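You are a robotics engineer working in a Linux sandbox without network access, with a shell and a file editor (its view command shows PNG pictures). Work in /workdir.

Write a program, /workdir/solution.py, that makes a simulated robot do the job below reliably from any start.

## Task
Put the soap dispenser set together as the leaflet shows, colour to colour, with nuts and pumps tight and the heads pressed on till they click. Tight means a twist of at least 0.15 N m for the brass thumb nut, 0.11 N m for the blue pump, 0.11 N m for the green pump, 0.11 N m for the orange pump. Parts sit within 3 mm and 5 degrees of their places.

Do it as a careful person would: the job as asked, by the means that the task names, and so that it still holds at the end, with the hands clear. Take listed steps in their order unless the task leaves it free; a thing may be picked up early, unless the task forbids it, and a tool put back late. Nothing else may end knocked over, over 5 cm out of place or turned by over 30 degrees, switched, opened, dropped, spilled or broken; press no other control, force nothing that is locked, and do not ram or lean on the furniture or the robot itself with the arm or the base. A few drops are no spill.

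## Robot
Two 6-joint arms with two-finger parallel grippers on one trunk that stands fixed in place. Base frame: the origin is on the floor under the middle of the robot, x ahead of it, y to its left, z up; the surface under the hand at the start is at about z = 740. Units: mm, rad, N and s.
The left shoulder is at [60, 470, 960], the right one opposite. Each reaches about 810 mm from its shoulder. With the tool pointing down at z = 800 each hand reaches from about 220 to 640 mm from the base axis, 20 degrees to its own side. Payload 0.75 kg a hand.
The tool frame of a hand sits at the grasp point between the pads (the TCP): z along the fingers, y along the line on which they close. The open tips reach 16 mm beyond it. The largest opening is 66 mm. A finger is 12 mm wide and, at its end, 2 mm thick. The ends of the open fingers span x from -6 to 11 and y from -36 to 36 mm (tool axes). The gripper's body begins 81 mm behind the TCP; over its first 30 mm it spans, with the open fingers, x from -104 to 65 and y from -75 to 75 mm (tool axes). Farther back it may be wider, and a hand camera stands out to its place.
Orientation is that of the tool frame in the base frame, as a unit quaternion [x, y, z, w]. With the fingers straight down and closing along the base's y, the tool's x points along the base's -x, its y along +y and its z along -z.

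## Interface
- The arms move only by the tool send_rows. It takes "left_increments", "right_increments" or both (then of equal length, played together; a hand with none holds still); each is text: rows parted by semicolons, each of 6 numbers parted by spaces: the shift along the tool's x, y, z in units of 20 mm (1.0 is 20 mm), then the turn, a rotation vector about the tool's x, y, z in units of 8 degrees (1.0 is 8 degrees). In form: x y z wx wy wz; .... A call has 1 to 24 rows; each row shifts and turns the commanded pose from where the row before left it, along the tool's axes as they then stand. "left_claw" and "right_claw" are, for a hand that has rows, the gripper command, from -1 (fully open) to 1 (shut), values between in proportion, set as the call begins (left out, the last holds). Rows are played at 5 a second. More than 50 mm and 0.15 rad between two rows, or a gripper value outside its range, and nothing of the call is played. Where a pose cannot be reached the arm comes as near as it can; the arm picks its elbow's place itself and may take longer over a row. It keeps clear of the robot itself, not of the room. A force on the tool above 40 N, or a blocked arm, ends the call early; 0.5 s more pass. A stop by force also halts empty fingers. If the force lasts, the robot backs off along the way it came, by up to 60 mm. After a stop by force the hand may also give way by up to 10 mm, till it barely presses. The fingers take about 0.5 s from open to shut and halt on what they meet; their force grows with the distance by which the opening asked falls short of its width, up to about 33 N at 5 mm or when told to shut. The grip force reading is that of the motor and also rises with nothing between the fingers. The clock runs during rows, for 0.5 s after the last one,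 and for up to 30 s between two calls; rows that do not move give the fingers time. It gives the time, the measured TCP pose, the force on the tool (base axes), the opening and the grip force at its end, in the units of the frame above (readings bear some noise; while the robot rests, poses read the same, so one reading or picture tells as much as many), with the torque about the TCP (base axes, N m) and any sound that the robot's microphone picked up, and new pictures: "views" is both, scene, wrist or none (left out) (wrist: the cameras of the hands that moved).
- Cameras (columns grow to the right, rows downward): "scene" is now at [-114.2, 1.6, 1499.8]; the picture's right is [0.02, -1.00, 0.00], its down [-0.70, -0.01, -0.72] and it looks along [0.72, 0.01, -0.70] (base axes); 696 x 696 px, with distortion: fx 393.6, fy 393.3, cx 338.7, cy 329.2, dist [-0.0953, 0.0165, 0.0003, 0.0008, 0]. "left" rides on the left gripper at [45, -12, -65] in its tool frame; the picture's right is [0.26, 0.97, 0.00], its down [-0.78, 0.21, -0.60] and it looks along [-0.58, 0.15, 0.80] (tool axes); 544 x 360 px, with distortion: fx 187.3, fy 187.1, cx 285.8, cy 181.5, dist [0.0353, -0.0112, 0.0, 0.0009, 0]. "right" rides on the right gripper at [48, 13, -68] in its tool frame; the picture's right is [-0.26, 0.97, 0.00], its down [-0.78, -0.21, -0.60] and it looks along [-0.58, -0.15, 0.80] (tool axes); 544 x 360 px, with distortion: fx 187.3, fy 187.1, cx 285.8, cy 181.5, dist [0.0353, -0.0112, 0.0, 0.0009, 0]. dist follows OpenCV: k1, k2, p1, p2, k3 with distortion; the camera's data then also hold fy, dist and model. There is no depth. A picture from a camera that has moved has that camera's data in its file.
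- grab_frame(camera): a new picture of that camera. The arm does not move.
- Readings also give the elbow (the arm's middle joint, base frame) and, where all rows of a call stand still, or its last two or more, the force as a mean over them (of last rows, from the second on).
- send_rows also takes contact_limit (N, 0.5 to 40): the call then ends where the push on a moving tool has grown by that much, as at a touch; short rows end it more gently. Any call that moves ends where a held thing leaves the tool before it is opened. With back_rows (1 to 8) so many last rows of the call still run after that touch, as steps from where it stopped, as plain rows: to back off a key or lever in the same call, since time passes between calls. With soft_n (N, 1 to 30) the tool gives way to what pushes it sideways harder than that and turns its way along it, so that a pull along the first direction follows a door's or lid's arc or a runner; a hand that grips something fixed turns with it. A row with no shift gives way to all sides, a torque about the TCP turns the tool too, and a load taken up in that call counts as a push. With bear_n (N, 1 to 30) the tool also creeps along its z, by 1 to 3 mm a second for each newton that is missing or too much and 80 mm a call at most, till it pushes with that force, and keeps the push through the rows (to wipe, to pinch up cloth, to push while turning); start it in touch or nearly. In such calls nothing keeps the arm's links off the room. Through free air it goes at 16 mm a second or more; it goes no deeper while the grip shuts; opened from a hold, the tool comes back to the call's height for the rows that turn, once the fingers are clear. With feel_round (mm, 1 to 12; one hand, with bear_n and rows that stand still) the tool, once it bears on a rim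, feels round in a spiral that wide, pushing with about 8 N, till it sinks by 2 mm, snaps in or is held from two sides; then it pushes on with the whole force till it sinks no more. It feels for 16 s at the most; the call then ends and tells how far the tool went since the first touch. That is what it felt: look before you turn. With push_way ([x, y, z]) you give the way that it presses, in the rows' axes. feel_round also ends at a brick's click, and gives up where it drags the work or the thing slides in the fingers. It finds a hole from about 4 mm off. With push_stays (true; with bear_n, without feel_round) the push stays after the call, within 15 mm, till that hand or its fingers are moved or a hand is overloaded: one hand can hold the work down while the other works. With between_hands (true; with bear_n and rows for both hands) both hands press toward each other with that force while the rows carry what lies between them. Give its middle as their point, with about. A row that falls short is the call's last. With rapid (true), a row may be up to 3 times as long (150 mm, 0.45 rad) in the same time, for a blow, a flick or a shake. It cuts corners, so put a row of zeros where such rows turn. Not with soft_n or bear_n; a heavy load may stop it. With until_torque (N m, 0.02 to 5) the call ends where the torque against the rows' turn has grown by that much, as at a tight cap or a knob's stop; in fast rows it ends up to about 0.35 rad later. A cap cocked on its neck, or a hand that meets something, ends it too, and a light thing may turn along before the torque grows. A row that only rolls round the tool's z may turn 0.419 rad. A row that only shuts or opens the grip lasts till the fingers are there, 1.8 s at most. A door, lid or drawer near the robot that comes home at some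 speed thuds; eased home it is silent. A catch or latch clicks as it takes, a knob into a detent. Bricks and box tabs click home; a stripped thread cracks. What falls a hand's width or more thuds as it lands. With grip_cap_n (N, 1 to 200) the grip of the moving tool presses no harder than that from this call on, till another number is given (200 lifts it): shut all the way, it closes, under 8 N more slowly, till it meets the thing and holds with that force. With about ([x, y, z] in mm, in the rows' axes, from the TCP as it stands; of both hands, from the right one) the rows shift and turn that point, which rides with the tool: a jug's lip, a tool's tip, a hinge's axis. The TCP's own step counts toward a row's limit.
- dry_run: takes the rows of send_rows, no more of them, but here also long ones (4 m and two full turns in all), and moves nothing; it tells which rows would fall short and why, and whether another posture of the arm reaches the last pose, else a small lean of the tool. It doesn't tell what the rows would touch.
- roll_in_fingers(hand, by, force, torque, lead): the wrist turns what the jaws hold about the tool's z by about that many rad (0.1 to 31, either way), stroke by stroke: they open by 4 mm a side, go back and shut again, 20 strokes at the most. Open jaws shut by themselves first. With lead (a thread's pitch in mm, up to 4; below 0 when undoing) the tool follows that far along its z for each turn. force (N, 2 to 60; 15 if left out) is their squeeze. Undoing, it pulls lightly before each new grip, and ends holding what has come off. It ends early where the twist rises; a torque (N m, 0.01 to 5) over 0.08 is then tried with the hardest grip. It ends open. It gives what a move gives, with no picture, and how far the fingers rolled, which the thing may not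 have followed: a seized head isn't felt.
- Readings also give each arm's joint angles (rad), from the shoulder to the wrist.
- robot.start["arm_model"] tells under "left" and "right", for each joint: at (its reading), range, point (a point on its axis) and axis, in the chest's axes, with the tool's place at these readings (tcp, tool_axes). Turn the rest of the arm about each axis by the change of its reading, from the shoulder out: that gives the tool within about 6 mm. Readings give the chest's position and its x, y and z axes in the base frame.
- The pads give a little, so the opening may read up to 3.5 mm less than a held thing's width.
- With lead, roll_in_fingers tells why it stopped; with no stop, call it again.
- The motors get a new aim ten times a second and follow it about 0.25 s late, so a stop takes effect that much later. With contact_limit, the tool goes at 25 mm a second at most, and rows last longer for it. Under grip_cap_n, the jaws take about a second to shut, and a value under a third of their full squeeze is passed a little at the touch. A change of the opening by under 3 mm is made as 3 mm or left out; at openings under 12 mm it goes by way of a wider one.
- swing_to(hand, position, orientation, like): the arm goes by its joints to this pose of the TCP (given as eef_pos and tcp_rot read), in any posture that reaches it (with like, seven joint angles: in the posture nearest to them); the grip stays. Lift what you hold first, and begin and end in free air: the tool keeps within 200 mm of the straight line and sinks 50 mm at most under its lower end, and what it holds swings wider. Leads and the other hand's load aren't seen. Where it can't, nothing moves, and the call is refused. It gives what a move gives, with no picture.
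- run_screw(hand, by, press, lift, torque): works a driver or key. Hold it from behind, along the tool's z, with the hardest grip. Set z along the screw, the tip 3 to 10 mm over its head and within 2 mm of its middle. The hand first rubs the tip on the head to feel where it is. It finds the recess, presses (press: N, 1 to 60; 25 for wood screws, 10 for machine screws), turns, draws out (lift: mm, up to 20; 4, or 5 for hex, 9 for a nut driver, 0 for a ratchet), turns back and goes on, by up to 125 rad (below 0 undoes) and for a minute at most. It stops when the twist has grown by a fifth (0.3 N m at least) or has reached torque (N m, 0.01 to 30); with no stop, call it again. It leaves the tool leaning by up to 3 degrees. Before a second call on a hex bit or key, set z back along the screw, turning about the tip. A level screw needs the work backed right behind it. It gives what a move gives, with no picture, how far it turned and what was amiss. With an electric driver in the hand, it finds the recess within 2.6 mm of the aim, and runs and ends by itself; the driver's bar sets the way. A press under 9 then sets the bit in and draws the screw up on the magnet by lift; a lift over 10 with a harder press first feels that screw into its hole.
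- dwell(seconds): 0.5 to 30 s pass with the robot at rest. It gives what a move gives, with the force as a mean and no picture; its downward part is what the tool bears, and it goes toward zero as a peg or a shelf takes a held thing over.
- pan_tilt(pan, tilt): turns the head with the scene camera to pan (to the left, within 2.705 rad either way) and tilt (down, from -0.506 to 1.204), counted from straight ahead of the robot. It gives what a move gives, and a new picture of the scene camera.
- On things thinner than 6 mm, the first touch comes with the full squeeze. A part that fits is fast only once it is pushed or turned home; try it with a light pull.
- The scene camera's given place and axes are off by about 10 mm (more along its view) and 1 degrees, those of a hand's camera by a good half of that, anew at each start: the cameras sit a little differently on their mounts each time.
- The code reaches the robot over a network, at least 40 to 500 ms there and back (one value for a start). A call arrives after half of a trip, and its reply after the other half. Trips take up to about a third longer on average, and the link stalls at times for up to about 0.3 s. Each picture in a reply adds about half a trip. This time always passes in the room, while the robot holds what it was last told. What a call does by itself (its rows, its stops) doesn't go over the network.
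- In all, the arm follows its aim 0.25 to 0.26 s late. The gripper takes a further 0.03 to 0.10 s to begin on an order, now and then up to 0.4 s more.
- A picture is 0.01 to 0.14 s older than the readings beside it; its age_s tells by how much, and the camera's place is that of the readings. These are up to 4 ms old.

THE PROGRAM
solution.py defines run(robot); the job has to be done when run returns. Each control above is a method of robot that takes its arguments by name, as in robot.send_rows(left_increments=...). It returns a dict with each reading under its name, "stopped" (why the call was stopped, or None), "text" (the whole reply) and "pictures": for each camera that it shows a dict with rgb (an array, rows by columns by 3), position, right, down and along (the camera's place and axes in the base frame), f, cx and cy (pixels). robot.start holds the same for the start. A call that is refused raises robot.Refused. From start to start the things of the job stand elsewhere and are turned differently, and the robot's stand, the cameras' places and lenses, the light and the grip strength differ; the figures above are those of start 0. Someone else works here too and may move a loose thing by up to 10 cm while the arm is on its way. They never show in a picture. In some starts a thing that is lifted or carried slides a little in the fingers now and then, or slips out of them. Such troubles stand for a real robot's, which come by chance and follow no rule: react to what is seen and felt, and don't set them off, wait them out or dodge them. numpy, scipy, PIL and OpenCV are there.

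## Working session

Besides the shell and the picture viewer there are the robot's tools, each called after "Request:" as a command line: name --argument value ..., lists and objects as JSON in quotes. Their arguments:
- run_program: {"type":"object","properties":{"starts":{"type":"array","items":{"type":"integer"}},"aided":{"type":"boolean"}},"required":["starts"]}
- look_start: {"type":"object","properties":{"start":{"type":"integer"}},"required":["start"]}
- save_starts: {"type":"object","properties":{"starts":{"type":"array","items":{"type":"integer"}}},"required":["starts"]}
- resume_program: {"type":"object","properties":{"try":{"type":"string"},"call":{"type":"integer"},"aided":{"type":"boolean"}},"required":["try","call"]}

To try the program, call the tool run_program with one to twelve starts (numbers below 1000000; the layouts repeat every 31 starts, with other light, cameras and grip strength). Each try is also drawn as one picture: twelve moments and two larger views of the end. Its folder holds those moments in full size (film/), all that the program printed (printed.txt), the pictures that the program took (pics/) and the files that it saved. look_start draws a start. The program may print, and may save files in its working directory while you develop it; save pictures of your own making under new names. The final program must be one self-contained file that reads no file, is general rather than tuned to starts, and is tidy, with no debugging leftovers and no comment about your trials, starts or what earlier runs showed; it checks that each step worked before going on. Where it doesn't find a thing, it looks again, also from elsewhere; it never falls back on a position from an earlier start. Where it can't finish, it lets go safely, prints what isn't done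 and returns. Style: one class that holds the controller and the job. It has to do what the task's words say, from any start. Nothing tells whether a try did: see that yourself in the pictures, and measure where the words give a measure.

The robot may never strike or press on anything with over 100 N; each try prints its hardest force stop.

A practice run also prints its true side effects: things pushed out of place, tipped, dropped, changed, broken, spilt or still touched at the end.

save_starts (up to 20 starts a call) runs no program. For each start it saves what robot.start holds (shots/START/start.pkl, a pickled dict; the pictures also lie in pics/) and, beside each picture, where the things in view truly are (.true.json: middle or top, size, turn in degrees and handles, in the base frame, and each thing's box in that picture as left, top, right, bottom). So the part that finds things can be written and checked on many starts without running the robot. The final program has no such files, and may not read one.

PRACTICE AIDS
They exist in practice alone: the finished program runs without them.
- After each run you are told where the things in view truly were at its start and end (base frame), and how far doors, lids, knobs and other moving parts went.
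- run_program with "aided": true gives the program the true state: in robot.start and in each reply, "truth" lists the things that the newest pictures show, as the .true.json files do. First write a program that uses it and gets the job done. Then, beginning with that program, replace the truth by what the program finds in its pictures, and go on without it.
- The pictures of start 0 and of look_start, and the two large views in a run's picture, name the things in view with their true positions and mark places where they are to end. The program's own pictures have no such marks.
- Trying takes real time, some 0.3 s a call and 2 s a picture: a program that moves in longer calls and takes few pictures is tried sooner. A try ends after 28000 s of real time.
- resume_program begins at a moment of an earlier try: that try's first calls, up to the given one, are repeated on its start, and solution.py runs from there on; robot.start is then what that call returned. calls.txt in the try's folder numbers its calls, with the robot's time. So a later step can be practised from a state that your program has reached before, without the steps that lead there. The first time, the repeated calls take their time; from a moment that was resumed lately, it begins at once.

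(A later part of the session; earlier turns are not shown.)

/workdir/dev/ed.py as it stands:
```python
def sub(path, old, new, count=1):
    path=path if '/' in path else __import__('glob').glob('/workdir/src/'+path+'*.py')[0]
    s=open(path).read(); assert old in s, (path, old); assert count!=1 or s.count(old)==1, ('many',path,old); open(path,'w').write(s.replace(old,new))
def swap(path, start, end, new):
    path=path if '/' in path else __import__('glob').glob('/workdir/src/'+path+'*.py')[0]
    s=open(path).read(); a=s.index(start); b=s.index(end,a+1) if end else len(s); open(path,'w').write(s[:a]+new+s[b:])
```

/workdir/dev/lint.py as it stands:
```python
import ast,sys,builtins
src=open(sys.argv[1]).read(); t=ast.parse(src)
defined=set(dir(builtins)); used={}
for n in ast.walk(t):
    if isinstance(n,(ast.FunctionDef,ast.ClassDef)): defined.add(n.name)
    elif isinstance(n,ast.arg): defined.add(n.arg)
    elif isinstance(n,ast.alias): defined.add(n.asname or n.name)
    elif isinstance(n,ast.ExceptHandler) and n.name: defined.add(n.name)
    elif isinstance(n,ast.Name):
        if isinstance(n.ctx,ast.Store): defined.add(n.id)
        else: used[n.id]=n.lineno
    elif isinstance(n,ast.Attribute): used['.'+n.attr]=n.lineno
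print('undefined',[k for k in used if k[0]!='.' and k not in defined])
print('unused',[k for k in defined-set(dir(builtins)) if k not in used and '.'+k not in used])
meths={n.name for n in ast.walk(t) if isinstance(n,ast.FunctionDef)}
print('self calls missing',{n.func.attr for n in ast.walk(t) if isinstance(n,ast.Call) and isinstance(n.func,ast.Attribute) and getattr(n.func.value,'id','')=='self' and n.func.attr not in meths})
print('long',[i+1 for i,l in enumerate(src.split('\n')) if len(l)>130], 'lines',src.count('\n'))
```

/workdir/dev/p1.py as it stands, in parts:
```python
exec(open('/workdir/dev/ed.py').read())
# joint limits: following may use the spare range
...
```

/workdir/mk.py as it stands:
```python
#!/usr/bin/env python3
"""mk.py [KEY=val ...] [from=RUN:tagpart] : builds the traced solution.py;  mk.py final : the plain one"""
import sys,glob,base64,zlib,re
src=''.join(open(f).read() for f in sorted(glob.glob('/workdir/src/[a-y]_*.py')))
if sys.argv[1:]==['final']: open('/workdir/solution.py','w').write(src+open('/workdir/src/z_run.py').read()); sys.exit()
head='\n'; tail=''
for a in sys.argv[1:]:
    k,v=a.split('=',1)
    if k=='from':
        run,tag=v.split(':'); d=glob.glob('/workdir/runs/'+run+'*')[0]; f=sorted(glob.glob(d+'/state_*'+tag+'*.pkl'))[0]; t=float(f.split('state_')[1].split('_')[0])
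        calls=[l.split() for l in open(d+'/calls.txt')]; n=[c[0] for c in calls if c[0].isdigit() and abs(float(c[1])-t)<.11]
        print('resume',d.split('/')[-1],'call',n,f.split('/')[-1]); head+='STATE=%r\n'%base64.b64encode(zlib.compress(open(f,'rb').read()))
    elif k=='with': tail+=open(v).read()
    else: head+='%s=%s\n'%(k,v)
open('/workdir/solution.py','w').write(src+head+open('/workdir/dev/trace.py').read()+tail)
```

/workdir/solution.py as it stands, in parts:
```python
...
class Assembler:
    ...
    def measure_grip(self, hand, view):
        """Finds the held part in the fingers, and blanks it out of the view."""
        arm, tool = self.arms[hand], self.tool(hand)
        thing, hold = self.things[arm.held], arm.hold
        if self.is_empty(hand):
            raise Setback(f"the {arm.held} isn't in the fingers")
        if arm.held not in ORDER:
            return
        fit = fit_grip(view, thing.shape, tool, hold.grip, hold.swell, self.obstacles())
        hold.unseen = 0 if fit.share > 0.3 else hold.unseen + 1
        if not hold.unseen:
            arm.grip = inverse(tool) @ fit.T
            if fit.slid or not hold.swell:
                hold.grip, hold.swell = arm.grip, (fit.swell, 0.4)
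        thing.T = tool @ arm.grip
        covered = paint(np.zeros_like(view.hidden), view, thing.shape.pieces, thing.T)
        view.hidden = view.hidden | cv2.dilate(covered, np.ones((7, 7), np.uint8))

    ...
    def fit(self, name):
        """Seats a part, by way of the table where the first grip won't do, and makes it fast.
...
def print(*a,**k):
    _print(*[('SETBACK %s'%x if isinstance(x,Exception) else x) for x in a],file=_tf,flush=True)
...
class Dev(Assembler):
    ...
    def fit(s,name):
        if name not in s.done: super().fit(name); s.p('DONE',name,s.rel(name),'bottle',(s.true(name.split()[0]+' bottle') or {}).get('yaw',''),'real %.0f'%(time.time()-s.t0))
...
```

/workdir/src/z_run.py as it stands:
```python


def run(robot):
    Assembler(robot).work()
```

```bash
cd /workdir && export OMP_NUM_THREADS=1 OPENBLAS_NUM_THREADS=1 && python - <<'E'
exec(open('dev/ed.py').read())
sub('e','''        hold.unseen = 0 if fit.share > 0.3 else hold.unseen + 1
''','''        leapt = arm.held in self.fast and np.linalg.norm((fit.T - tool @ arm.grip)[:3, 3]) > 5
        hold.unseen = 0 if fit.share > 0.3 and not leapt else hold.unseen + 1
''')
sub('e','''"""Finds the held part in the fingers, and blanks it out of the view."""''','''"""Finds the held part in the fingers, where one that is fast can't leap, and blanks it out of the view."""''')
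E
./mk.py final && python dev/lint.py solution.py && python -c "import solution; print('ok')" && wc solution.py && diff -r src bak/src_075; grep -n -i "truth\|open(\|pickle\|debug\|trace\|start [0-9]" solution.py; cp -r src bak/src_076
```

```text
undefined []
unused ['__init__', 'run', '_']
self calls missing set()
long [] lines 2579
ok
  2579  16889 134256 solution.py
diff -r src/e_motion.py bak/src_075/e_motion.py
205c205
<         """Finds the held part in the fingers, where one that is fast can't leap, and blanks it out of the view."""
---
>         """Finds the held part in the fingers, and blanks it out of the view."""
213,214c213
<         leapt = arm.held in self.fast and np.linalg.norm((fit.T - tool @ arm.grip)[:3, 3]) > 5
<         hold.unseen = 0 if fit.share > 0.3 and not leapt else hold.unseen + 1
---
>         hold.unseen = 0 if fit.share > 0.3 else hold.unseen + 1
```

```bash
cd /workdir && cat src/c_vision.py src/c_wsearch.py
```

```text
# ----------------------------------------------------------------- pictures

# What sets a colour off from the table. Things of a plain colour may be lighter or darker than what lies behind them.
CHROMA = {"blue": (-0.75, -0.25, 1.0), "green": (-1.2, 1.6, -0.55), "orange": (1.0, -0.6, -0.4),
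          "brass": (0.4, 0.6, -1.0), "wood": (1.0, 0.0, -1.0), "white": (0.33, 0.33, 0.33),
          "plain": (0.33, 0.33, 0.33), "dark": (-0.33, -0.33, -0.33)}
HUES = {"blue": (200, 240, 0.45), "green": (105, 165, 0.33), "orange": (8, 29, 0.62),
        "brass": (36, 56, 0.55), "wood": (22, 42, 0.25)}
WORKSPACE = ((480, 30), (290, 660))


def new_view(picture, T, near=True):
    """A picture with its lens and pose; colours are scaled so that the table is grey 128."""
    rgb = picture["rgb"].astype(np.float32)
    pixels = rgb[::3, ::3].reshape(-1, 3)
    light = pixels.mean(1)
    pixels = pixels[light > 0.7 * np.percentile(light, 85)]
    return Record(rgb=rgb * (128 / np.median(pixels, 0)), T=T, lens=np.array(picture["dist"], float),
                  K=np.array([[picture["f"], 0, picture["cx"]], [0, picture["fy"], picture["cy"]], [0, 0, 1]]),
                  hidden=np.zeros(rgb.shape[:2], np.uint8), layers={}, near=near)


def camera_pose(view, offset, mount):
    return forward(view.hand, view.joints + offset) @ mount


def layer(view, colour):
    """A picture that is high inside things of a colour."""
    if colour not in view.layers:
        view.layers[colour] = view.rgb @ np.array(CHROMA[colour], np.float32)
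    return view.layers[colour]


def colour_mask(view, colour):
    if ("mask", colour) not in view.layers:
        if "hsv" not in view.layers:
            view.layers["hsv"] = cv2.cvtColor(cv2.GaussianBlur(view.rgb, (0, 0), 0.6), cv2.COLOR_RGB2HSV)
        hue, saturation, value = cv2.split(view.layers["hsv"])
        low, high, vivid = HUES[colour]
        view.layers["mask", colour] = ((hue > low) & (hue < high) & (saturation > vivid)
                                       & (saturation * value > 20)).astype(np.uint8)
    return view.layers["mask", colour]


def project(view, points, T=None):
    """Pixels of points that are given in the frame T (the base frame if left out)."""
    seen = apply(inverse(view.T) if T is None else inverse(view.T) @ T, points)
    return to_pixels(view, seen)


def to_pixels(view, seen):
    depth = np.maximum(seen[..., 2], 1e-2)
    x, y = seen[..., 0] / depth, seen[..., 1] / depth
    k1, k2, p1, p2 = view.lens[:4]
    r = np.minimum(x * x + y * y, 3.6)
    gain = 1 + k1 * r + k2 * r * r + p1 * 2 * np.clip(y, -2, 2) + p2 * 2 * np.clip(x, -2, 2)
    return np.stack([view.K[0, 0] * (x * gain + p2 * r) + view.K[0, 2],
                     view.K[1, 1] * (y * gain + p1 * r) + view.K[1, 2]], -1).clip(-9000, 9000)


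def on_level(view, pixel, height):
    """Where the ray through a pixel meets a level plane; None if it looks above it."""
    x, y = cv2.undistortPoints(np.array([[pixel]], float), view.K, view.lens)[0, 0]
    ray = view.T[:3, :3] @ [x, y, 1]
    scale = (height - view.T[2, 3]) / ray[2]
    return view.T[:3, 3] + scale * ray if scale > 0 else None


def sample(image, pixels, order=1):
    return map_coordinates(image, [pixels[..., 1], pixels[..., 0]], order=order, mode="nearest")


def in_sight(view, pixels, border=3):
    height, width = view.hidden.shape
    return ((pixels > border).all(-1) & (pixels < [width - 1 - border, height - 1 - border]).all(-1)
            & (sample(view.hidden, pixels, 0) == 0))


def paint(image, view, pieces, T, value=1, origin=(0, 0)):
    """Fills the outlines of pieces into an image whose corner lies at a pixel of the view."""
    relative = inverse(view.T) @ T
    for piece in pieces:
        points = piece.corners
        if piece.radius > 25:
            points = np.vstack([points, along_edges(piece.start, piece.end, 4.0)[0]])
        seen = apply(relative, points)
        seen = seen[seen[:, 2] > 3]
        if len(seen) > 2:
            outline = cv2.convexHull(((to_pixels(view, seen) - origin) * 16).astype(np.int32))
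            cv2.fillConvexPoly(image, outline, value, shift=4)
    return image


def unobstructed(view, points, blockers, margin=1.0):
    """Which points of the base frame the camera sees past these things."""
    free = np.ones(len(points), bool)
    for thing in blockers:
        back = inverse(thing.T)
        eye, local = apply(back, view.T[:3, 3]), apply(back, points)
        for piece in thing.shape.pieces:
            free &= ~pierces(piece, eye, local, 0.995, margin)
    return free


def outline(view, shape, T, blockers=(), spacing=2.5):
    """The visible outline of a shape: points in its frame, their outward normals in the picture, colours."""
    eye = apply(inverse(T), view.T[:3, 3])
    found = [(np.zeros((0, 3)),) * 3 + (np.zeros(0, object),)]
    for piece in shape.pieces:
        rim = (piece.near[:, :3] @ eye + piece.near[:, 3] > 0) != (piece.far[:, :3] @ eye + piece.far[:, 3] > 0)
        if piece.colour is None or not rim.any():
            continue
        step = spacing * max(np.linalg.norm(piece.centre - eye), 60) / view.K[0, 0]
        points, edge = along_edges(piece.start[rim], piece.end[rim], step)
        across = unit(np.cross((piece.end - piece.start)[rim][edge], points - eye))
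        across *= np.sign((across * (points - piece.centre)).sum(1))[:, None]
        keep = distance_to(shape.blank, points) > 0 if shape.blank else np.ones(len(points), bool)
        for other in shape.pieces:
            if other is not piece:
                alike = other.colour == piece.colour
                keep &= ~pierces(other, eye, points, *((9.0, -0.05) if alike else (0.998, 0.3)))
        found.append((points[keep], (piece.end - piece.start)[rim][edge][keep], across[keep],
                      np.full(keep.sum(), piece.colour, object)))
    for x, y, z, radius in shape.holes:
        if unit(eye - (x, y, z))[2] * (1 if z else -1) < 0.2:
            continue
        across = ring(1, 1, 0, sides=int(8 + 1.5 * radius))
        found.append(((x, y, z) + radius * across, np.cross(UP, across), across, np.full(len(across), "plain", object)))
    points, tangents, across, colours = (np.concatenate(part) for part in zip(*found))
    pixels = project(view, points, T)
    normals = unit((project(view, points + 0.2 * unit(tangents), T) - pixels) @ [[0, 1], [-1, 0]])
    normals *= np.sign((normals * (project(view, points + 0.2 * across, T) - pixels)).sum(1))[:, None]
    keep = in_sight(view, pixels) & (apply(inverse(view.T) @ T, points)[:, 2] > 10)
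    keep[keep] = unobstructed(view, apply(T, points[keep]), blockers)
    return points[keep], pixels[keep], normals[keep], colours[keep]


def match_edges(view, shape, T, reach, blockers=()):
    """Pairs the outline with the nearest fitting edges of the picture, up to reach pixels away."""
    points, pixels, normals, colours = outline(view, shape, T, blockers)
    steps = np.arange(-reach - 1.5, reach + 1.6, 0.5)
    lines = pixels[:, None] + steps[:, None] * normals[:, None]
    sideways = (normals @ [[0, 1], [-1, 0]])[:, None]
    fall = np.zeros((len(points), len(steps) - 4))
    for colour in set(colours):
        mine = colours == colour
        profile = sum(sample(layer(view, colour), lines[mine] + k * sideways[mine]) for k in (-0.8, 0, 0.8)) / 3
        drop = profile[:, :-4] - profile[:, 4:]
        if colour == "dark":
            drop *= profile[:, :-4] > -75
        fall[mine] = np.abs(drop) if colour == "plain" else drop
    steps = steps[2:-2]
    peak = (fall[:, 1:-1] >= fall[:, :-2]) & (fall[:, 1:-1] > fall[:, 2:])
    best = 1 + np.argmax(peak * fall[:, 1:-1] * (1 - 0.6 * (steps[1:-1] / (reach + 0.5)) ** 2), 1)
    row = np.arange(len(best))
    before, top, after = fall[row, best - 1], fall[row, best], fall[row, best + 1]
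    offset = steps[best] + 0.25 * np.clip((before - after) / (before - 2 * top + after - 1e-9), -1, 1)
    edges = pixels + offset[:, None] * normals
    weight = np.clip((top - 5) / 15, 0, 1) * peak[row, best - 1] * in_sight(view, edges)
    return Record(view=view, points=points, normals=normals, edges=edges, weight=weight,
                  offset=offset, colours=colours)


def edge_gaps(match, relative, swell=0.0):
    """Weighted pixel gaps between matched edges and the outline at a pose in the camera's frame."""
    pixels = to_pixels(match.view, apply(relative, match.points))
    return match.weight * (((pixels - match.edges) * match.normals).sum(1) + swell)


def robust_fit(gaps, guess, mean, spread, tolerance, rounds=3):
    """Gauss-Newton on pixel gaps with a prior; outliers count less."""
    x = np.array(guess, float)
    for _ in range(rounds):
        r = gaps(x)
        J = np.stack([(gaps(x + 1e-3 * step) - r) / 1e-3 for step in np.diag(spread)], 1)
        w = 1.5 / (1 + (r / tolerance) ** 2) ** 2 / max(tolerance, 0.8) ** 2
        normal = J.T @ (J * w[:, None]) + np.eye(len(x))
        x -= spread * np.linalg.solve(normal, J.T @ (w * r) + (x - mean) / spread)
    return x


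def fit_shape(views, shape, place, spread, reaches=(6, 4, 3, 2), blockers=(), swell=(0.0, 0.8)):
    """Fits the pose place(x) of a shape to pictures; x is near zero, within about its spread.

    Blur and shading move all edges in or out a little. That swell, given as mean and spread in pixels,
    is fitted too, so that it isn't taken for a change of distance.
    """
    spread = np.r_[spread, swell[1]]
    x = mean = np.r_[np.zeros(len(spread) - 1), swell[0]]
    for reach in reaches:
        matches = [match_edges(view, shape, place(x[:-1]), reach, blockers) for view in views]
        backs = [inverse(view.T) for view in views]

        def gaps(values):
            T = place(values[:-1])
            return np.concatenate([edge_gaps(m, back @ T, values[-1]) for m, back in zip(matches, backs)])

        x = robust_fit(gaps, x, mean, spread, 0.35 * reach + 0.3)
    hits = np.concatenate([m.weight * (np.abs(m.offset - np.clip(x[-1], -0.7, 0.7)) < 1.2) for m in matches])
    expected = max(len(hits) + 10, (shape.high - shape.low).max() / 4)
    return Record(T=place(x[:-1]), x=x[:-1], swell=x[-1], share=hits.sum() / expected,
                  absent=hits.sum() < 0.2 * (len(hits) - 25))


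def match_fingers(views, mount):
    """The open fingers' edges in a blend of views, in which all that lies behind them is blurred away."""
    blend = Record(**vars(views[0]))
    blend.rgb = np.sort([view.rgb for view in views], 0)[2 * len(views) // 3]
    blend.hidden, blend.layers, blend.T = np.zeros_like(blend.hidden), {}, mount
    paint(blend.hidden, blend, [box((-17, 18), (side * 34, side * 58), (-32, -15), None) for side in (1, -1)], np.eye(4))
    fit = fit_shape([blend], finger_ends(OPEN), lambda x: pose(None, x), (5, 5, 5), (24, 12, 6, 3, 2))
    return match_edges(blend, finger_ends(OPEN), fit.T, 2)


def level_grid(centre, reach, height, cell):
    """Points of a level plane around a centre, as rows along x and columns along y."""
    xs, ys = (middle + np.arange(-half, half + 1, cell) for middle, half in zip(centre, reach))
    return np.stack(np.broadcast_arrays(xs[:, None], ys, height), -1)


def from_above(view, image, grid):
    """An image of a view as it lies on a level grid, and how well the camera sees each point."""
    seen = apply(inverse(view.T), grid)
    pixels = to_pixels(view, seen).astype(np.float32)
    free = cv2.remap(1 - view.hidden, pixels, None, cv2.INTER_NEAREST) * (seen[..., 2] > 20)
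    sharpness = np.clip(2.5 - np.linalg.norm(seen, axis=-1) / view.K[0, 0] / 2.0, 0, 1) if view.near else 1.0
    return cv2.remap(image, pixels, None, cv2.INTER_LINEAR), cv2.erode(free, None) * np.float32(sharpness)


def peaks(score, count, apart):
    """Rows and columns of the highest places of a map."""
    score = score.copy()
    for _ in range(count):
        row, column = np.unravel_index(score.argmax(), score.shape)
        yield row, column
        score[max(row - apart, 0):row + apart + 1, max(column - apart, 0):column + apart + 1] = -np.inf


def plate_guesses(views, shape, height, centre, reach, count=4, cell=4.0):
    """Likely poses of a long flat thing, from the edges that the views show at the levels of its plates."""
    plates = [piece for piece in shape.pieces if piece.half[0] > 15 and piece.half[1] > 50]
    maps = []
    for plate in plates:
        grid = level_grid(centre, np.add(reach, 170), height + plate.centre[2] + plate.half[2], cell)
        total, seen = 0, 0.7
        for view in views:
            image, weight = from_above(view, cv2.GaussianBlur(layer(view, "white"), (0, 0), 0.8), grid)
            slope = (cv2.Sobel(image, -1, 0, 1) + 1j * cv2.Sobel(image, -1, 1, 0)) / 8
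            total, seen = total + weight * slope ** 2 / (np.abs(slope) ** 2 + 9), seen + weight
        maps.append(total / seen)
    headings = np.radians(np.arange(-90, 90, 2.5))
    u, v = np.mgrid[-168:169:cell, -168:169:cell]
    scores = np.zeros((len(headings),) + grid.shape[:2], np.float32)
    for score, angle in zip(scores, headings):
        x, y = np.abs(u * np.cos(angle) + v * np.sin(angle)), np.abs(v * np.cos(angle) - u * np.sin(angle))
        for plate, edges in zip(plates, maps):
            sides = np.exp(-((x - plate.half[0]) / cell) ** 2) * (y < plate.half[1])
            ends = np.exp(-((y - plate.half[1]) / cell) ** 2) * (x < plate.half[0])
            score += cv2.filter2D((edges * np.exp(-2j * angle)).real.astype(np.float32), -1,
                                  (sides - 2 * ends).astype(np.float32), borderType=cv2.BORDER_CONSTANT)
    best = np.where((np.abs(grid[..., :2] - centre) <= reach).all(-1), scores.max(0), -1e6)
    return [pose(rot_z(headings[scores[:, i, j].argmax()]), (*grid[i, j, :2], height))
            for i, j in peaks(best, count, 3)]


def best_views(views, point, count):
    """The nearest views that show a point."""
    showing = [view for view in views if apply(inverse(view.T), point)[2] > 10
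               and in_sight(view, project(view, point[None]), 8)[0]]
    return sorted(showing, key=lambda view: np.linalg.norm(view.T[:3, 3] - point))[:count]


def fit_level(views, shape, T, spread=(8, 8, 0.3, 0.06), **options):
    """Fits the place and heading of a thing that stands level."""
    return fit_shape(views, shape, lambda x: nudged(T, np.r_[x[:3], 0, 0, x[3]]), spread, **options)


def find_plate(views, shape, height, centre, reach, blockers=()):
    fits = []
    for T in plate_guesses(views, shape, height, centre, reach):
        chosen = best_views(views, apply(T, shape.pieces[0].centre), 6) or views[:1]
        fits.append(fit_level(chosen, shape, T, blockers=blockers))
    return max(fits, key=lambda fit: fit.share)


def find_leaflet(views, stand):
    """The leaflet leans behind the stand; where it isn't seen, that space is kept clear all the same."""
    usual = stand @ pose(None, (170, 0, 0))
    views = sorted(views, key=lambda view: -len(outline(view, LEAFLET, usual)[0]))[:8:2]
    reaches = (12, 7, 4, 2) if views[0].near else (6, 4, 2)
    best = max((fit_level(views, LEAFLET, stand @ pose(None, (x, y, 0)), (20, 20, 0.3, 0.1), reaches=reaches)
                for x in range(115, 270, 25) for y in range(-140, 141, 28)), key=lambda fit: fit.share)
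    return best.T if best.share > 0.4 else usual


def ground(things, point):
    """The height of the table, or of a low plate on it, under a point."""
    tops = [TABLE]
    for thing in things:
        local = apply(inverse(thing.T), point)
        tops += [thing.T[2, 3] + piece.centre[2] + piece.half[2] for piece in thing.shape.pieces
                 if piece.half[:2].min() > 15 and piece.centre[2] < 20 and thing.shape.kind not in RESTING
                 and (np.abs(local - piece.centre)[:2] < piece.half[:2]).all() and piece.half[2] < 20]
    return max(tops)


def unexplained(view, colour, things, labels=True):
    """The pixels of a colour that no known thing accounts for, and the pixels that can't tell.

    The stand's labels come in all colours, so it is left out as a whole where they could mislead.
    """
    known, screened = np.zeros_like(view.hidden), np.zeros_like(view.hidden)
    for thing in things:
        if thing.shape.colour == colour or (labels and thing.shape is STAND):
            paint(known, view, thing.shape.coloured, thing.T)
        elif labels and thing.shape.high[2] > 100 and thing.shape is not LEAFLET:
            paint(screened, view, [piece for piece in thing.shape.pieces if piece.centre[2] > 20], thing.T)
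    known = cv2.dilate(known, np.ones((5, 5), np.uint8)) | view.hidden
    mask = colour_mask(view, colour) & (1 - known)
    return mask, known | (screened & (1 - mask))


def colour_spots(views, masks, height, centre, reach, blur):
    """Places on a level plane that show a colour in most of the views."""
    grid = level_grid(centre, reach, height, 3.0)
    total, seen = 0, 0.6
    for view, (mask, known) in zip(views, masks):
        image, weight = from_above(view, np.dstack([mask, 1 - known]).astype(np.float32), grid)
        total, seen = total + weight * image[..., 0], seen + weight * image[..., 1]
    score = cv2.GaussianBlur(total / seen, (0, 0), blur / 3)
    return [grid[i, j] for i, j in peaks(score, 4, 8) if score[i, j] > max(0.06, 0.2 * score.max())]


def overlap(view, mask, known, shape, T):
    """How well a pose's coloured outline covers the pixels near it, and the shift that would centre it on them."""
    middle = apply(T, shape.middle)
    scale = view.K[0, 0] / apply(inverse(view.T), middle)[2]
    pixel, half = project(view, middle), int(scale * (shape.coloured[0].radius + 22)) + 3
    corner, most = np.maximum(pixel.astype(int) - half, 0), scale * (18 if shape.kind == "bottle" else 7)
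    window = np.s_[corner[1]:int(pixel[1]) + half, corner[0]:int(pixel[0]) + half]
    seen, free = mask[window], 1 - known[window]
    drawn = paint(np.zeros_like(seen), view, shape.coloured, T, origin=corner)
    if not seen.any() or not (drawn & free).any():
        return 0.0, np.zeros(3)
    shift = np.mean(np.nonzero(seen), 1) - np.mean(np.nonzero(drawn & free), 1)
    shift = np.clip(shift, -most, most)
    drawn = np.roll(drawn, shift.round().astype(int), (0, 1)) & free
    moved = on_level(view, pixel + shift[::-1], middle[2])
    return (drawn & seen).sum() / (drawn | seen).sum(), np.zeros(3) if moved is None else moved - middle


def tube_contrast(views, poses):
    """For each pose of a pump, how much brighter the views are along its tube than beside it."""
    line = np.array([(0, y, z) for y in (0, 6, -6) for z in range(-95, -20, 5)])
    points = np.array([apply(T, line) for T in poses])
    ridges = []
    for view in views:
        pixels = project(view, points)
        tube, left, right = np.split(sample(layer(view, "white"), pixels), 3, 1)
        ridges.append(np.clip((tube - np.maximum(left, right)) / 20, 0, 1) * in_sight(view, pixels[:, :tube.shape[1]]))
    return np.mean(ridges, (0, 2))


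def fit_part(views, shape, T, spread=None, **options):
    """Fits the whole pose of a part, turning it about its middle; without a spread it rests on something."""
    spread = spread or ((4, 4, 3, 0.06, 0.06, 0.2) if shape.kind == "pump" else (4, 4, 0.8, 0.008, 0.008, 0.2))
    middle = pose(None, shape.middle)
    return fit_shape(views, shape, lambda x: nudged(T @ middle, x) @ inverse(middle), spread, **options)


def fit_grip(view, shape, tool, grip, swell, blockers):
    """Fits a held part near the grip that it had; the fit says if it has turned or slid since.

    A part slides mostly up or down. The first fit of a grip, which has no swell yet, allows for more of a turn,
    since the fingers right the part; of those that lie flat on the table only pumps and heads move much in that.
    A head's outline says little of its tilt, so the least turn that explains it is taken.
    """
    def fit_from(guess, shifts, turn, reaches=(12, 8, 5, 3, 2)):
        pads, start = tool @ pose(None, PAD), inverse(pose(None, PAD)) @ grip
        fit = fit_shape([view], shape, lambda x: shifted(pads @ to_pose(np.r_[0, 0, 0, x[3:]] + guess) @ start, x[:3]),
                        np.r_[shifts, [turn] * 3], reaches, blockers, swell or (0.0, 0.8))
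        fit.slid = turn > 0.05
        return fit

    steady = fit_from(np.zeros(6), (1, 1, 1), 0.01 if swell else 0.025, (8, 5, 3, 2))
    if not swell and shape.kind not in ("pump", "head") and steady.share > 0.45:
        return steady
    guesses = [np.zeros(6)]
    moved = np.linalg.norm(steady.x[:3]) > 2.5 or np.linalg.norm(steady.x[3:]) > 0.07
    if (moved or steady.share < 0.55) and shape is not BAR:
        guesses += [size * way for way in np.diag([5, 0, 5, 0.2, 0, 0.2]) if way.any() for size in (1, -1, 2, -2)]
        guesses += [turn * np.eye(6)[4] for turn in np.arange(-0.6, 0.61, 0.075)]
    if steady.share < 0.3 and shape is not BAR:
        guesses += [(x, 0, z, 0, turn, 0) for x, z in ((0, 0), (6, 0), (-6, 0), (0, 6)) for turn in np.arange(-1.2, 1.21, 0.15)]
    fits = [fit_from(guess, (2.5, 2.5, 5) if swell else (4, 4, 3), 0.1) for guess in guesses]
    for fit in fits:
        turn = np.linalg.norm(to_vector(inverse(tool @ grip) @ fit.T)[3:])
        fit.doubt = min(turn, 0.25) if shape.kind == "head" and not swell else 0.05 * (fit is not fits[0])
    best = max(fits, key=lambda fit: fit.share - fit.doubt)
    margin = {"bottle": 0.25, "bar": 0.15}.get(shape.kind, 0.1)
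    return best if best.share > steady.share + margin else fits[0] if moved else steady


def part_guesses(views, masks, shape, rest, spot, floor):
    """The headings that best explain the colour at a spot, for a part that rests in a given way."""
    upright = abs(rest[2, 2]) > 0.99
    span = {"nut": 1, "bottle": 180}.get(shape.kind, 360) if upright else 360
    poses = [pose(rot_z(turn)) @ rest for turn in np.radians(np.arange(0, span, 4 if shape.kind == "pump" else 20))]
    poses = [shifted(T, np.r_[(spot - apply(T, shape.middle))[:2], floor]) for T in poses]
    bonus = tube_contrast(views, poses) if shape.kind == "pump" else np.zeros(len(poses))
    guesses = []
    for k in np.argsort(-bonus)[:18]:
        covers, shifts = zip(*(overlap(view, *mask, shape, poses[k]) for view, mask in zip(views, masks)))
        guesses.append((np.mean(covers) + bonus[k], shifted(poses[k], np.average(shifts, 0, np.add(covers, 0.01)))))
    guesses.sort(key=lambda guess: -guess[0])
    rivals = [guess for guess in guesses if np.linalg.norm(to_vector(inverse(guess[1]) @ guesses[0][1])[3:]) > 0.5]
    return [T for score, T in guesses[:1] + rivals[:1] if score > max(0.15, guesses[0][0] - 0.1)]


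def views_of_spot(views, masks, spot, things, count=5):
    """The nearest views that show colour at a spot, with their masks; those with a clear sight come first."""
    around = spot + ring(4, 4, 0, sides=6)
    ranks = {}
    for k, view in enumerate(views):
        pixels = project(view, around)
        if (spot - view.T[:3, 3]) @ view.T[:3, 2] > 10 and (in_sight(view, pixels) * sample(masks[k][0], pixels, 0)).any():
            wide = spot + ring(18, 18, 0, sides=6)
            clear = (in_sight(view, project(view, wide)) & unobstructed(view, wide, things)).mean()
            ranks[k] = np.linalg.norm(view.T[:3, 3] - spot) * (2 - clear)
    chosen = [k for k in sorted(ranks, key=ranks.get)[:count] if ranks[k] < 2.5 * min(ranks.values())]
    return [views[k] for k in chosen], [masks[k] for k in chosen]


def find_part(views, shape, things, centre, reach, floor=None):
    """The best fit of a part that is none of the known things, scored from 0 to 1; None if no colour shows.

    With a floor, the part lies on something of about that height, perhaps at a slant, and not on the table.
    """
    masks = [unexplained(view, shape.colour, things, labels=not floor) for view in views]
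    levels = ((70, 6), (25, 6), (35, 20)) if shape.kind == "bottle" else ((15, 6),)
    spread = (4, 4, 6, 0.15, 0.15, 0.2) if floor else None
    fits = []
    for spot in [spot for height, blur in levels
                 for spot in colour_spots(views, masks, (floor or TABLE) + height, centre, reach, blur)]:
        near, near_masks = views_of_spot(views, masks, spot, things)
        for way, rest in enumerate(RESTING[shape.kind] if near else ()):
            for T in part_guesses(near, near_masks, shape, rest, spot, floor or ground(things, spot)):
                fit = fit_part(near, shape, T, spread, reaches=(5, 3, 2), blockers=things)
                if shape.kind == "bottle" and fit.share > 0.25:
                    fit = max(fit, fit_part(near, shape, fit.T, spread, reaches=(14, 10, 7, 5, 3, 2), blockers=things),
                              key=lambda fit: fit.share)
                fit.cover = np.mean([overlap(view, *mask, shape, fit.T)[0] for view, mask in zip(near, near_masks)])
                fit.score = fit.share * np.sqrt(fit.cover) * (0.85 if way else 1.0)
                fits.append(fit)
    return max(fits, key=lambda fit: fit.score, default=None)
```

Request:
run_program --starts '[330,332,333,334,335,336,337,338]' --aided false

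```text
start 330: the program ran to its end; ended at 2377 s after 1258 calls; force stops 1, the hardest at 40 N; side effects: none; picture: runs/076_start330/film.png
truly, at the start (base frame, mm): neck bar middle [382.0, 14.0, 759.0], turned -96.0 degrees; blue dispenser bottle middle [556.0, 173.0, 800.0], turned -19.0 degrees; green dispenser bottle middle [632.0, 68.0, 800.0], turned 125.0 degrees; orange dispenser bottle middle [448.0, 326.0, 800.0], turned -92.0 degrees; brass thumb nut middle [411.0, 210.0, 748.0], turned 124.0 degrees; brass thumb nut middle [539.0, 264.0, 748.0], turned -29.0 degrees; blue pump middle [652.0, -328.0, 754.0], turned -161.0 degrees; blue pump head middle [314.0, -326.0, 751.0], turned 27.0 degrees; green pump middle [456.0, -391.0, 754.0], turned 104.0 degrees; green pump head middle [482.0, -529.0, 751.0], turned 117.0 degrees; orange pump middle [317.0, -472.0, 754.0], turned 154.0 degrees; orange pump head middle [437.0, -220.0, 751.0], turned 176.0 degrees; pump holder middle [538.0, -370.0, 794.0], turned -90.0 degrees; peg board middle [398.0, -360.0, 752.0], turned -90.0 degrees; bar rest middle [382.0, 14.0, 748.0], turned -96.0 degrees; dispenser stand middle [518.0, -50.0, 803.0], turned -90.0 degrees
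truly, at the end (base frame, mm): neck bar middle [520.0, -50.0, 850.0], turned -91.0 degrees; blue dispenser bottle middle [521.0, 34.0, 810.0], turned -92.0 degrees; green dispenser bottle middle [519.0, -50.0, 810.0], turned 89.0 degrees; orange dispenser bottle middle [518.0, -135.0, 810.0], turned 88.0 degrees; brass thumb nut middle [517.0, -194.0, 862.0], turned 123.0 degrees; brass thumb nut middle [520.0, 92.0, 862.0], turned -94.0 degrees; blue pump middle [521.0, 34.0, 826.0], turned 5.0 degrees; blue pump head middle [509.0, 34.0, 893.0], turned -91.0 degrees; green pump middle [519.0, -50.0, 826.0], turned -14.0 degrees; green pump head middle [507.0, -50.0, 894.0], turned -90.0 degrees; orange pump middle [518.0, -135.0, 826.0], turned -19.0 degrees; orange pump head middle [506.0, -135.0, 893.0], turned -91.0 degrees; pump holder middle [538.0, -370.0, 794.0], turned -90.0 degrees; peg board middle [398.0, -360.0, 752.0], turned -90.0 degrees
the right arm stopped: stopped in row 10 (right hand): the force on the tool passed its limit at 40 N (the readings are from after the stop); the commanded pose is now the measured one
The set is put together.

start 332: the program ran to its end; ended at 2472 s after 1221 calls; force stops 0; side effects: none; picture: runs/076_start332/film.png
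truly, at the start (base frame, mm): neck bar middle [341.0, 84.0, 759.0], turned -81.0 degrees; blue dispenser bottle middle [300.0, 387.0, 800.0], turned 23.0 degrees; green dispenser bottle middle [373.0, 297.0, 800.0], turned -83.0 degrees; orange dispenser bottle middle [526.0, 350.0, 800.0], turned 118.0 degrees; brass thumb nut middle [408.0, 413.0, 748.0], turned 174.0 degrees; brass thumb nut middle [557.0, 164.0, 748.0], turned 80.0 degrees; blue pump middle [274.0, -293.0, 753.0], turned 170.0 degrees; blue pump head middle [357.0, -216.0, 763.0], turned 147.0 degrees; green pump middle [359.0, -381.0, 754.0], turned -11.0 degrees; green pump head middle [463.0, -357.0, 751.0], turned -84.0 degrees; orange pump middle [604.0, -129.0, 754.0], turned -87.0 degrees; orange pump head middle [253.0, -193.0, 751.0], turned -172.0 degrees; peg board middle [379.0, -215.0, 752.0], turned -101.0 degrees; pump holder middle [513.0, -184.0, 794.0], turned -107.0 degrees; bar rest middle [341.0, 84.0, 748.0], turned -81.0 degrees; dispenser stand middle [468.0, 100.0, 803.0], turned -90.0 degrees
truly, at the end (base frame, mm): neck bar middle [468.0, 100.0, 850.0], turned -90.0 degrees; blue dispenser bottle middle [468.0, 186.0, 810.0], turned -91.0 degrees; green dispenser bottle middle [468.0, 101.0, 810.0], turned -88.0 degrees; orange dispenser bottle middle [469.0, 17.0, 810.0], turned 89.0 degrees; brass thumb nut middle [468.0, 244.0, 862.0], turned 81.0 degrees; brass thumb nut middle [469.0, -42.0, 862.0], turned -10.0 degrees; blue pump middle [468.0, 186.0, 826.0], turned 19.0 degrees; blue pump head middle [456.0, 186.0, 894.0], turned -90.0 degrees; green pump middle [468.0, 101.0, 826.0], turned 23.0 degrees; green pump head middle [457.0, 101.0, 893.0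], turned -89.0 degrees; orange pump middle [469.0, 17.0, 826.0], turned 10.0 degrees; orange pump head middle [458.0, 17.0, 893.0], turned -90.0 degrees
the green bottle isn't as it was
the blue pump isn't held well enough
the blue head has slipped in the fingers
The set is put together.

start 333: the program ran to its end; ended at 2917 s after 1600 calls; force stops 0; side effects: none; picture: runs/076_start333/film.png
truly, at the start (base frame, mm): neck bar middle [318.0, -23.0, 759.0], turned -115.0 degrees; blue dispenser bottle middle [570.0, -11.0, 800.0], turned -83.0 degrees; green dispenser bottle middle [609.0, 209.0, 800.0], turned -106.0 degrees; orange dispenser bottle middle [442.0, 243.0, 800.0], turned -13.0 degrees; brass thumb nut middle [612.0, -95.0, 748.0], turned 154.0 degrees; brass thumb nut middle [342.0, 199.0, 748.0], turned 67.0 degrees; blue pump middle [374.0, -466.0, 754.0], turned 17.0 degrees; blue pump head middle [261.0, -326.0, 751.0], turned 105.0 degrees; green pump middle [549.0, -467.0, 754.0], turned -40.0 degrees; green pump head middle [418.0, -401.0, 751.0], turned 156.0 degrees; orange pump middle [470.0, -366.0, 753.0], turned -18.0 degrees; orange pump head middle [514.0, -516.0, 751.0], turned -111.0 degrees; bar rest middle [318.0, -23.0, 748.0], turned -115.0 degrees; dispenser stand middle [468.0, 0.0, 803.0], turned -90.0 degrees; pump holder middle [524.0, -372.0, 794.0], turned -117.0 degrees; peg board middle [404.0, -300.0, 752.0], turned -117.0 degrees
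truly, at the end (base frame, mm): neck bar middle [467.0, -2.0, 850.0], turned -91.0 degrees; blue dispenser bottle middle [467.0, 84.0, 810.0], turned -89.0 degrees; green dispenser bottle middle [465.0, -1.0, 810.0], turned -91.0 degrees; orange dispenser bottle middle [466.0, -87.0, 810.0], turned 86.0 degrees; brass thumb nut middle [465.0, -144.0, 862.0], turned -20.0 degrees; brass thumb nut middle [468.0, 142.0, 862.0], turned 36.0 degrees; blue pump middle [467.0, 84.0, 826.0], turned 31.0 degrees; blue pump head middle [455.0, 84.0, 893.0], turned -90.0 degrees; green pump middle [465.0, -1.0, 826.0], turned 69.0 degrees; green pump head middle [454.0, -1.0, 893.0], turned -91.0 degrees; orange pump middle [466.0, -87.0, 826.0], turned -47.0 degrees; orange pump head middle [454.0, -86.0, 893.0], turned -92.0 degrees; pump holder middle [525.0, -370.0, 794.0], turned -117.0 degrees
the orange bottle doesn't go in
the stand isn't as it was
the left arm can't follow its way
the orange head isn't as it was
the orange head isn't in the fingers
the right arm has no free way
The set is put together.

start 334: the program ran to its end; ended at 2185 s after 1244 calls; force stops 0; side effects: none; picture: runs/076_start334/film.png
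truly, at the start (base frame, mm): neck bar middle [286.0, 146.0, 759.0], turned -100.0 degrees; blue dispenser bottle middle [387.0, 418.0, 800.0], turned -83.0 degrees; green dispenser bottle middle [293.0, 402.0, 800.0], turned -110.0 degrees; orange dispenser bottle middle [330.0, 583.0, 800.0], turned 60.0 degrees; brass thumb nut middle [609.0, 307.0, 748.0], turned -55.0 degrees; brass thumb nut middle [498.0, 517.0, 748.0], turned -139.0 degrees; blue pump middle [442.0, -279.0, 758.0], turned -85.0 degrees; blue pump head middle [384.0, 153.0, 751.0], turned 62.0 degrees; green pump middle [539.0, -279.0, 754.0], turned -161.0 degrees; green pump head middle [333.0, -182.0, 763.0], turned 96.0 degrees; orange pump middle [580.0, 151.0, 754.0], turned 62.0 degrees; orange pump head middle [593.0, -122.0, 751.0], turned -162.0 degrees; peg board middle [344.0, -159.0, 752.0], turned -87.0 degrees; pump holder middle [488.0, -160.0, 794.0], turned -102.0 degrees; dispenser stand middle [468.0, 150.0, 803.0], turned -90.0 degrees; bar rest middle [286.0, 146.0, 748.0], turned -100.0 degrees
truly, at the end (base frame, mm): neck bar middle [464.0, 152.0, 850.0], turned -89.0 degrees; blue dispenser bottle middle [464.0, 234.0, 810.0], turned -90.0 degrees; green dispenser bottle middle [465.0, 151.0, 810.0], turned 92.0 degrees; orange dispenser bottle middle [467.0, 66.0, 810.0], turned -91.0 degrees; brass thumb nut middle [467.0, 7.0, 862.0], turned -173.0 degrees; brass thumb nut middle [463.0, 293.0, 862.0], turned -160.0 degrees; blue pump middle [464.0, 234.0, 826.0], turned 20.0 degrees; blue pump head middle [452.0, 234.0, 893.0], turned -90.0 degrees; green pump middle [465.0, 151.0, 826.0], turned 31.0 degrees; green pump head middle [453.0, 151.0, 894.0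], turned -89.0 degrees; orange pump middle [467.0, 66.0, 826.0], turned -19.0 degrees; orange pump head middle [455.0, 65.0, 893.0], turned -89.0 degrees
the green head has slipped in the fingers
The set is put together.

start 335: the program ran to its end; ended at 2307 s after 1127 calls; force stops 0; side effects: none; picture: runs/076_start335/film.png
truly, at the start (base frame, mm): neck bar middle [409.0, -35.0, 759.0], turned -92.0 degrees; blue dispenser bottle middle [391.0, 456.0, 800.0], turned 53.0 degrees; green dispenser bottle middle [565.0, 452.0, 800.0], turned -69.0 degrees; orange dispenser bottle middle [448.0, 297.0, 800.0], turned 153.0 degrees; brass thumb nut middle [542.0, 265.0, 748.0], turned 108.0 degrees; brass thumb nut middle [309.0, 346.0, 748.0], turned -31.0 degrees; blue pump middle [591.0, -465.0, 754.0], turned -122.0 degrees; blue pump head middle [671.0, -96.0, 751.0], turned 82.0 degrees; green pump middle [524.0, -377.0, 754.0], turned -27.0 degrees; green pump head middle [291.0, -148.0, 751.0], turned 156.0 degrees; orange pump middle [628.0, -205.0, 754.0], turned 45.0 degrees; orange pump head middle [475.0, -294.0, 751.0], turned -138.0 degrees; peg board middle [425.0, -346.0, 752.0], turned -71.0 degrees; pump holder middle [560.0, -310.0, 794.0], turned -71.0 degrees; bar rest middle [409.0, -35.0, 748.0], turned -92.0 degrees; dispenser stand middle [518.0, 50.0, 803.0], turned -90.0 degrees
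truly, at the end (base frame, mm): neck bar middle [522.0, 43.0, 850.0], turned -90.0 degrees; blue dispenser bottle middle [522.0, 128.0, 810.0], turned 86.0 degrees; green dispenser bottle middle [522.0, 43.0, 810.0], turned -95.0 degrees; orange dispenser bottle middle [522.0, -42.0, 810.0], turned 86.0 degrees; brass thumb nut middle [521.0, -99.0, 862.0], turned 160.0 degrees; brass thumb nut middle [521.0, 187.0, 862.0], turned 118.0 degrees; blue pump middle [522.0, 128.0, 826.0], turned -14.0 degrees; blue pump head middle [693.0, -82.0, 748.0], turned 99.0 degrees; green pump middle [522.0, 43.0, 826.0], turned 13.0 degrees; green pump head middle [291.0, -148.0, 751.0], turned 156.0 degrees; orange pump middle [522.0, -42.0, 826.0], turned 16.0 degrees; orange pump head middle [475.0, -294.0, 751.0], turned -138.0 degrees; peg board middle [425.0, -346.0, 752.0], turned -71.0 degrees
something is in the left hand's way
the blue pump doesn't get tight
the blue head can't be got at
the blue head can't be got at
the blue head can't be got at
the blue head can't be got at
the blue head can't be got at
the blue head can't be got at
the blue head can't be got at
the blue head can't be got at
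Not done: the blue head can't be got at; not fitted: blue head, green head, orange head

start 336: the program ran to its end; ended at 1980 s after 1061 calls; force stops 0; side effects: none; picture: runs/076_start336/film.png
truly, at the start (base frame, mm): neck bar middle [329.0, 8.0, 759.0], turned -88.0 degrees; blue dispenser bottle middle [586.0, 73.0, 800.0], turned 134.0 degrees; green dispenser bottle middle [442.0, 393.0, 800.0], turned 166.0 degrees; orange dispenser bottle middle [303.0, 232.0, 800.0], turned -58.0 degrees; brass thumb nut middle [435.0, 307.0, 748.0], turned -73.0 degrees; brass thumb nut middle [538.0, 351.0, 748.0], turned -30.0 degrees; blue pump middle [555.0, -177.0, 754.0], turned -173.0 degrees; blue pump head middle [595.0, -247.0, 751.0], turned 44.0 degrees; green pump head middle [301.0, -191.0, 751.0], turned -93.0 degrees; orange pump middle [465.0, -315.0, 754.0], turned 19.0 degrees; orange pump head middle [235.0, -363.0, 751.0], turned -31.0 degrees; bar rest middle [329.0, 8.0, 748.0], turned -88.0 degrees; dispenser stand middle [468.0, 0.0, 803.0], turned -90.0 degrees; peg board middle [348.0, -310.0, 752.0], turned -90.0 degrees; pump holder middle [492.0, -342.0, 794.0], turned -96.0 degrees
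truly, at the end (base frame, mm): neck bar middle [468.0, -1.0, 850.0], turned -89.0 degrees; blue dispenser bottle middle [466.0, 86.0, 810.0], turned 89.0 degrees; green dispenser bottle middle [467.0, 1.0, 810.0], turned 92.0 degrees; orange dispenser bottle middle [468.0, -85.0, 810.0], turned 92.0 degrees; brass thumb nut middle [468.0, -143.0, 862.0], turned 26.0 degrees; brass thumb nut middle [465.0, 143.0, 862.0], turned -121.0 degrees; blue pump middle [466.0, 86.0, 826.0], turned 30.0 degrees; blue pump head middle [455.0, 86.0, 894.0], turned -89.0 degrees; green pump middle [467.0, 1.0, 826.0], turned -102.0 degrees; green pump head middle [456.0, 1.0, 893.0], turned -89.0 degrees; orange pump middle [468.0, -85.0, 826.0], turned -22.0 degrees; orange pump head middle [456.0, -85.0, 893.0], turned -89.0 degrees; pump holder middle [492.0, -342.0, 794.0], turned -96.0 degrees
The set is put together.

start 337: the program ran to its end; ended at 2353 s after 1222 calls; force stops 0; side effects: none; picture: runs/076_start337/film.png
truly, at the start (base frame, mm): neck bar middle [363.0, 50.0, 759.0], turned -90.0 degrees; blue dispenser bottle middle [595.0, 410.0, 800.0], turned -35.0 degrees; green dispenser bottle middle [375.0, 264.0, 800.0], turned 31.0 degrees; orange dispenser bottle middle [418.0, 367.0, 800.0], turned -167.0 degrees; brass thumb nut middle [521.0, 317.0, 748.0], turned -122.0 degrees; brass thumb nut middle [607.0, 210.0, 748.0], turned 118.0 degrees; blue pump middle [591.0, -385.0, 754.0], turned 138.0 degrees; blue pump head middle [624.0, -218.0, 751.0], turned 130.0 degrees; green pump middle [435.0, -103.0, 755.0], turned -159.0 degrees; green pump head middle [386.0, -235.0, 763.0], turned 90.0 degrees; orange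 pump middle [661.0, -143.0, 754.0], turned 91.0 degrees; orange pump head middle [295.0, -95.0, 751.0], turned -94.0 degrees; peg board middle [398.0, -260.0, 752.0], turned -90.0 degrees; bar rest middle [363.0, 50.0, 748.0], turned -90.0 degrees; pump holder middle [513.0, -292.0, 794.0], turned -93.0 degrees; dispenser stand middle [518.0, 50.0, 803.0], turned -90.0 degrees
truly, at the end (base frame, mm): neck bar middle [518.0, 48.0, 850.0], turned -90.0 degrees; blue dispenser bottle middle [517.0, 135.0, 810.0], turned -89.0 degrees; green dispenser bottle middle [517.0, 49.0, 810.0], turned -90.0 degrees; orange dispenser bottle middle [516.0, -36.0, 810.0], turned -91.0 degrees; brass thumb nut middle [516.0, 192.0, 862.0], turned -167.0 degrees; brass thumb nut middle [516.0, -94.0, 862.0], turned 125.0 degrees; blue pump middle [517.0, 135.0, 826.0], turned 35.0 degrees; blue pump head middle [505.0, 135.0, 893.0], turned -89.0 degrees; green pump middle [517.0, 49.0, 826.0], turned 39.0 degrees; green pump head middle [505.0, 48.0, 893.0], turned -89.0 degrees; orange pump middle [516.0, -36.0, 826.0], turned -5.0 degrees; orange pump head middle [504.0, -36.0, 893.0], turned -91.0 degrees
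there is no room to take the green pump that way
the left arm can't follow its way
The set is put together.

start 338: the program ran to its end; ended at 1952 s after 1068 calls; force stops 1, the hardest at 40 N; side effects: none; picture: runs/076_start338/film.png
truly, at the start (base frame, mm): neck bar middle [363.0, 26.0, 759.0], turned -97.0 degrees; blue dispenser bottle middle [539.0, 343.0, 800.0], turned 14.0 degrees; green dispenser bottle middle [362.0, 246.0, 800.0], turned -50.0 degrees; orange dispenser bottle middle [565.0, 251.0, 800.0], turned -140.0 degrees; brass thumb nut middle [602.0, 418.0, 748.0], turned -145.0 degrees; brass thumb nut middle [621.0, 357.0, 748.0], turned -22.0 degrees; blue pump middle [521.0, -393.0, 754.0], turned -9.0 degrees; blue pump head middle [236.0, -197.0, 751.0], turned -167.0 degrees; green pump middle [552.0, 47.0, 754.0], turned -125.0 degrees; green pump head middle [429.0, -426.0, 751.0], turned -156.0 degrees; orange pump middle [314.0, -317.0, 755.0], turned 13.0 degrees; orange pump head middle [437.0, -350.0, 751.0], turned -93.0 degrees; peg board middle [386.0, -325.0, 752.0], turned -80.0 degrees; pump holder middle [525.0, -312.0, 794.0], turned -80.0 degrees; dispenser stand middle [468.0, 0.0, 803.0], turned -90.0 degrees; bar rest middle [363.0, 26.0, 748.0], turned -97.0 degrees
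truly, at the end (base frame, mm): neck bar middle [466.0, 2.0, 850.0], turned -90.0 degrees; blue dispenser bottle middle [463.0, 88.0, 810.0], turned -92.0 degrees; green dispenser bottle middle [464.0, 2.0, 810.0], turned -88.0 degrees; orange dispenser bottle middle [465.0, -84.0, 810.0], turned -88.0 degrees; brass thumb nut middle [464.0, 145.0, 862.0], turned 121.0 degrees; brass thumb nut middle [466.0, -141.0, 862.0], turned -141.0 degrees; blue pump middle [463.0, 88.0, 826.0], turned 22.0 degrees; blue pump head middle [452.0, 87.0, 893.0], turned -89.0 degrees; green pump middle [464.0, 2.0, 826.0], turned 43.0 degrees; green pump head middle [453.0, 2.0, 893.0], turned -89.0 degrees; orange pump middle [465.0, -84.0, 826.0], turned -3.0 degrees; orange pump head middle [453.0, -84.0, 893.0], turned -89.0 degrees
the right arm stopped: stopped in row 9 (right hand): the force on the tool passed its limit at 40 N (the readings are from after the stop); the commanded pose is now the measured one
The set is put together.
```

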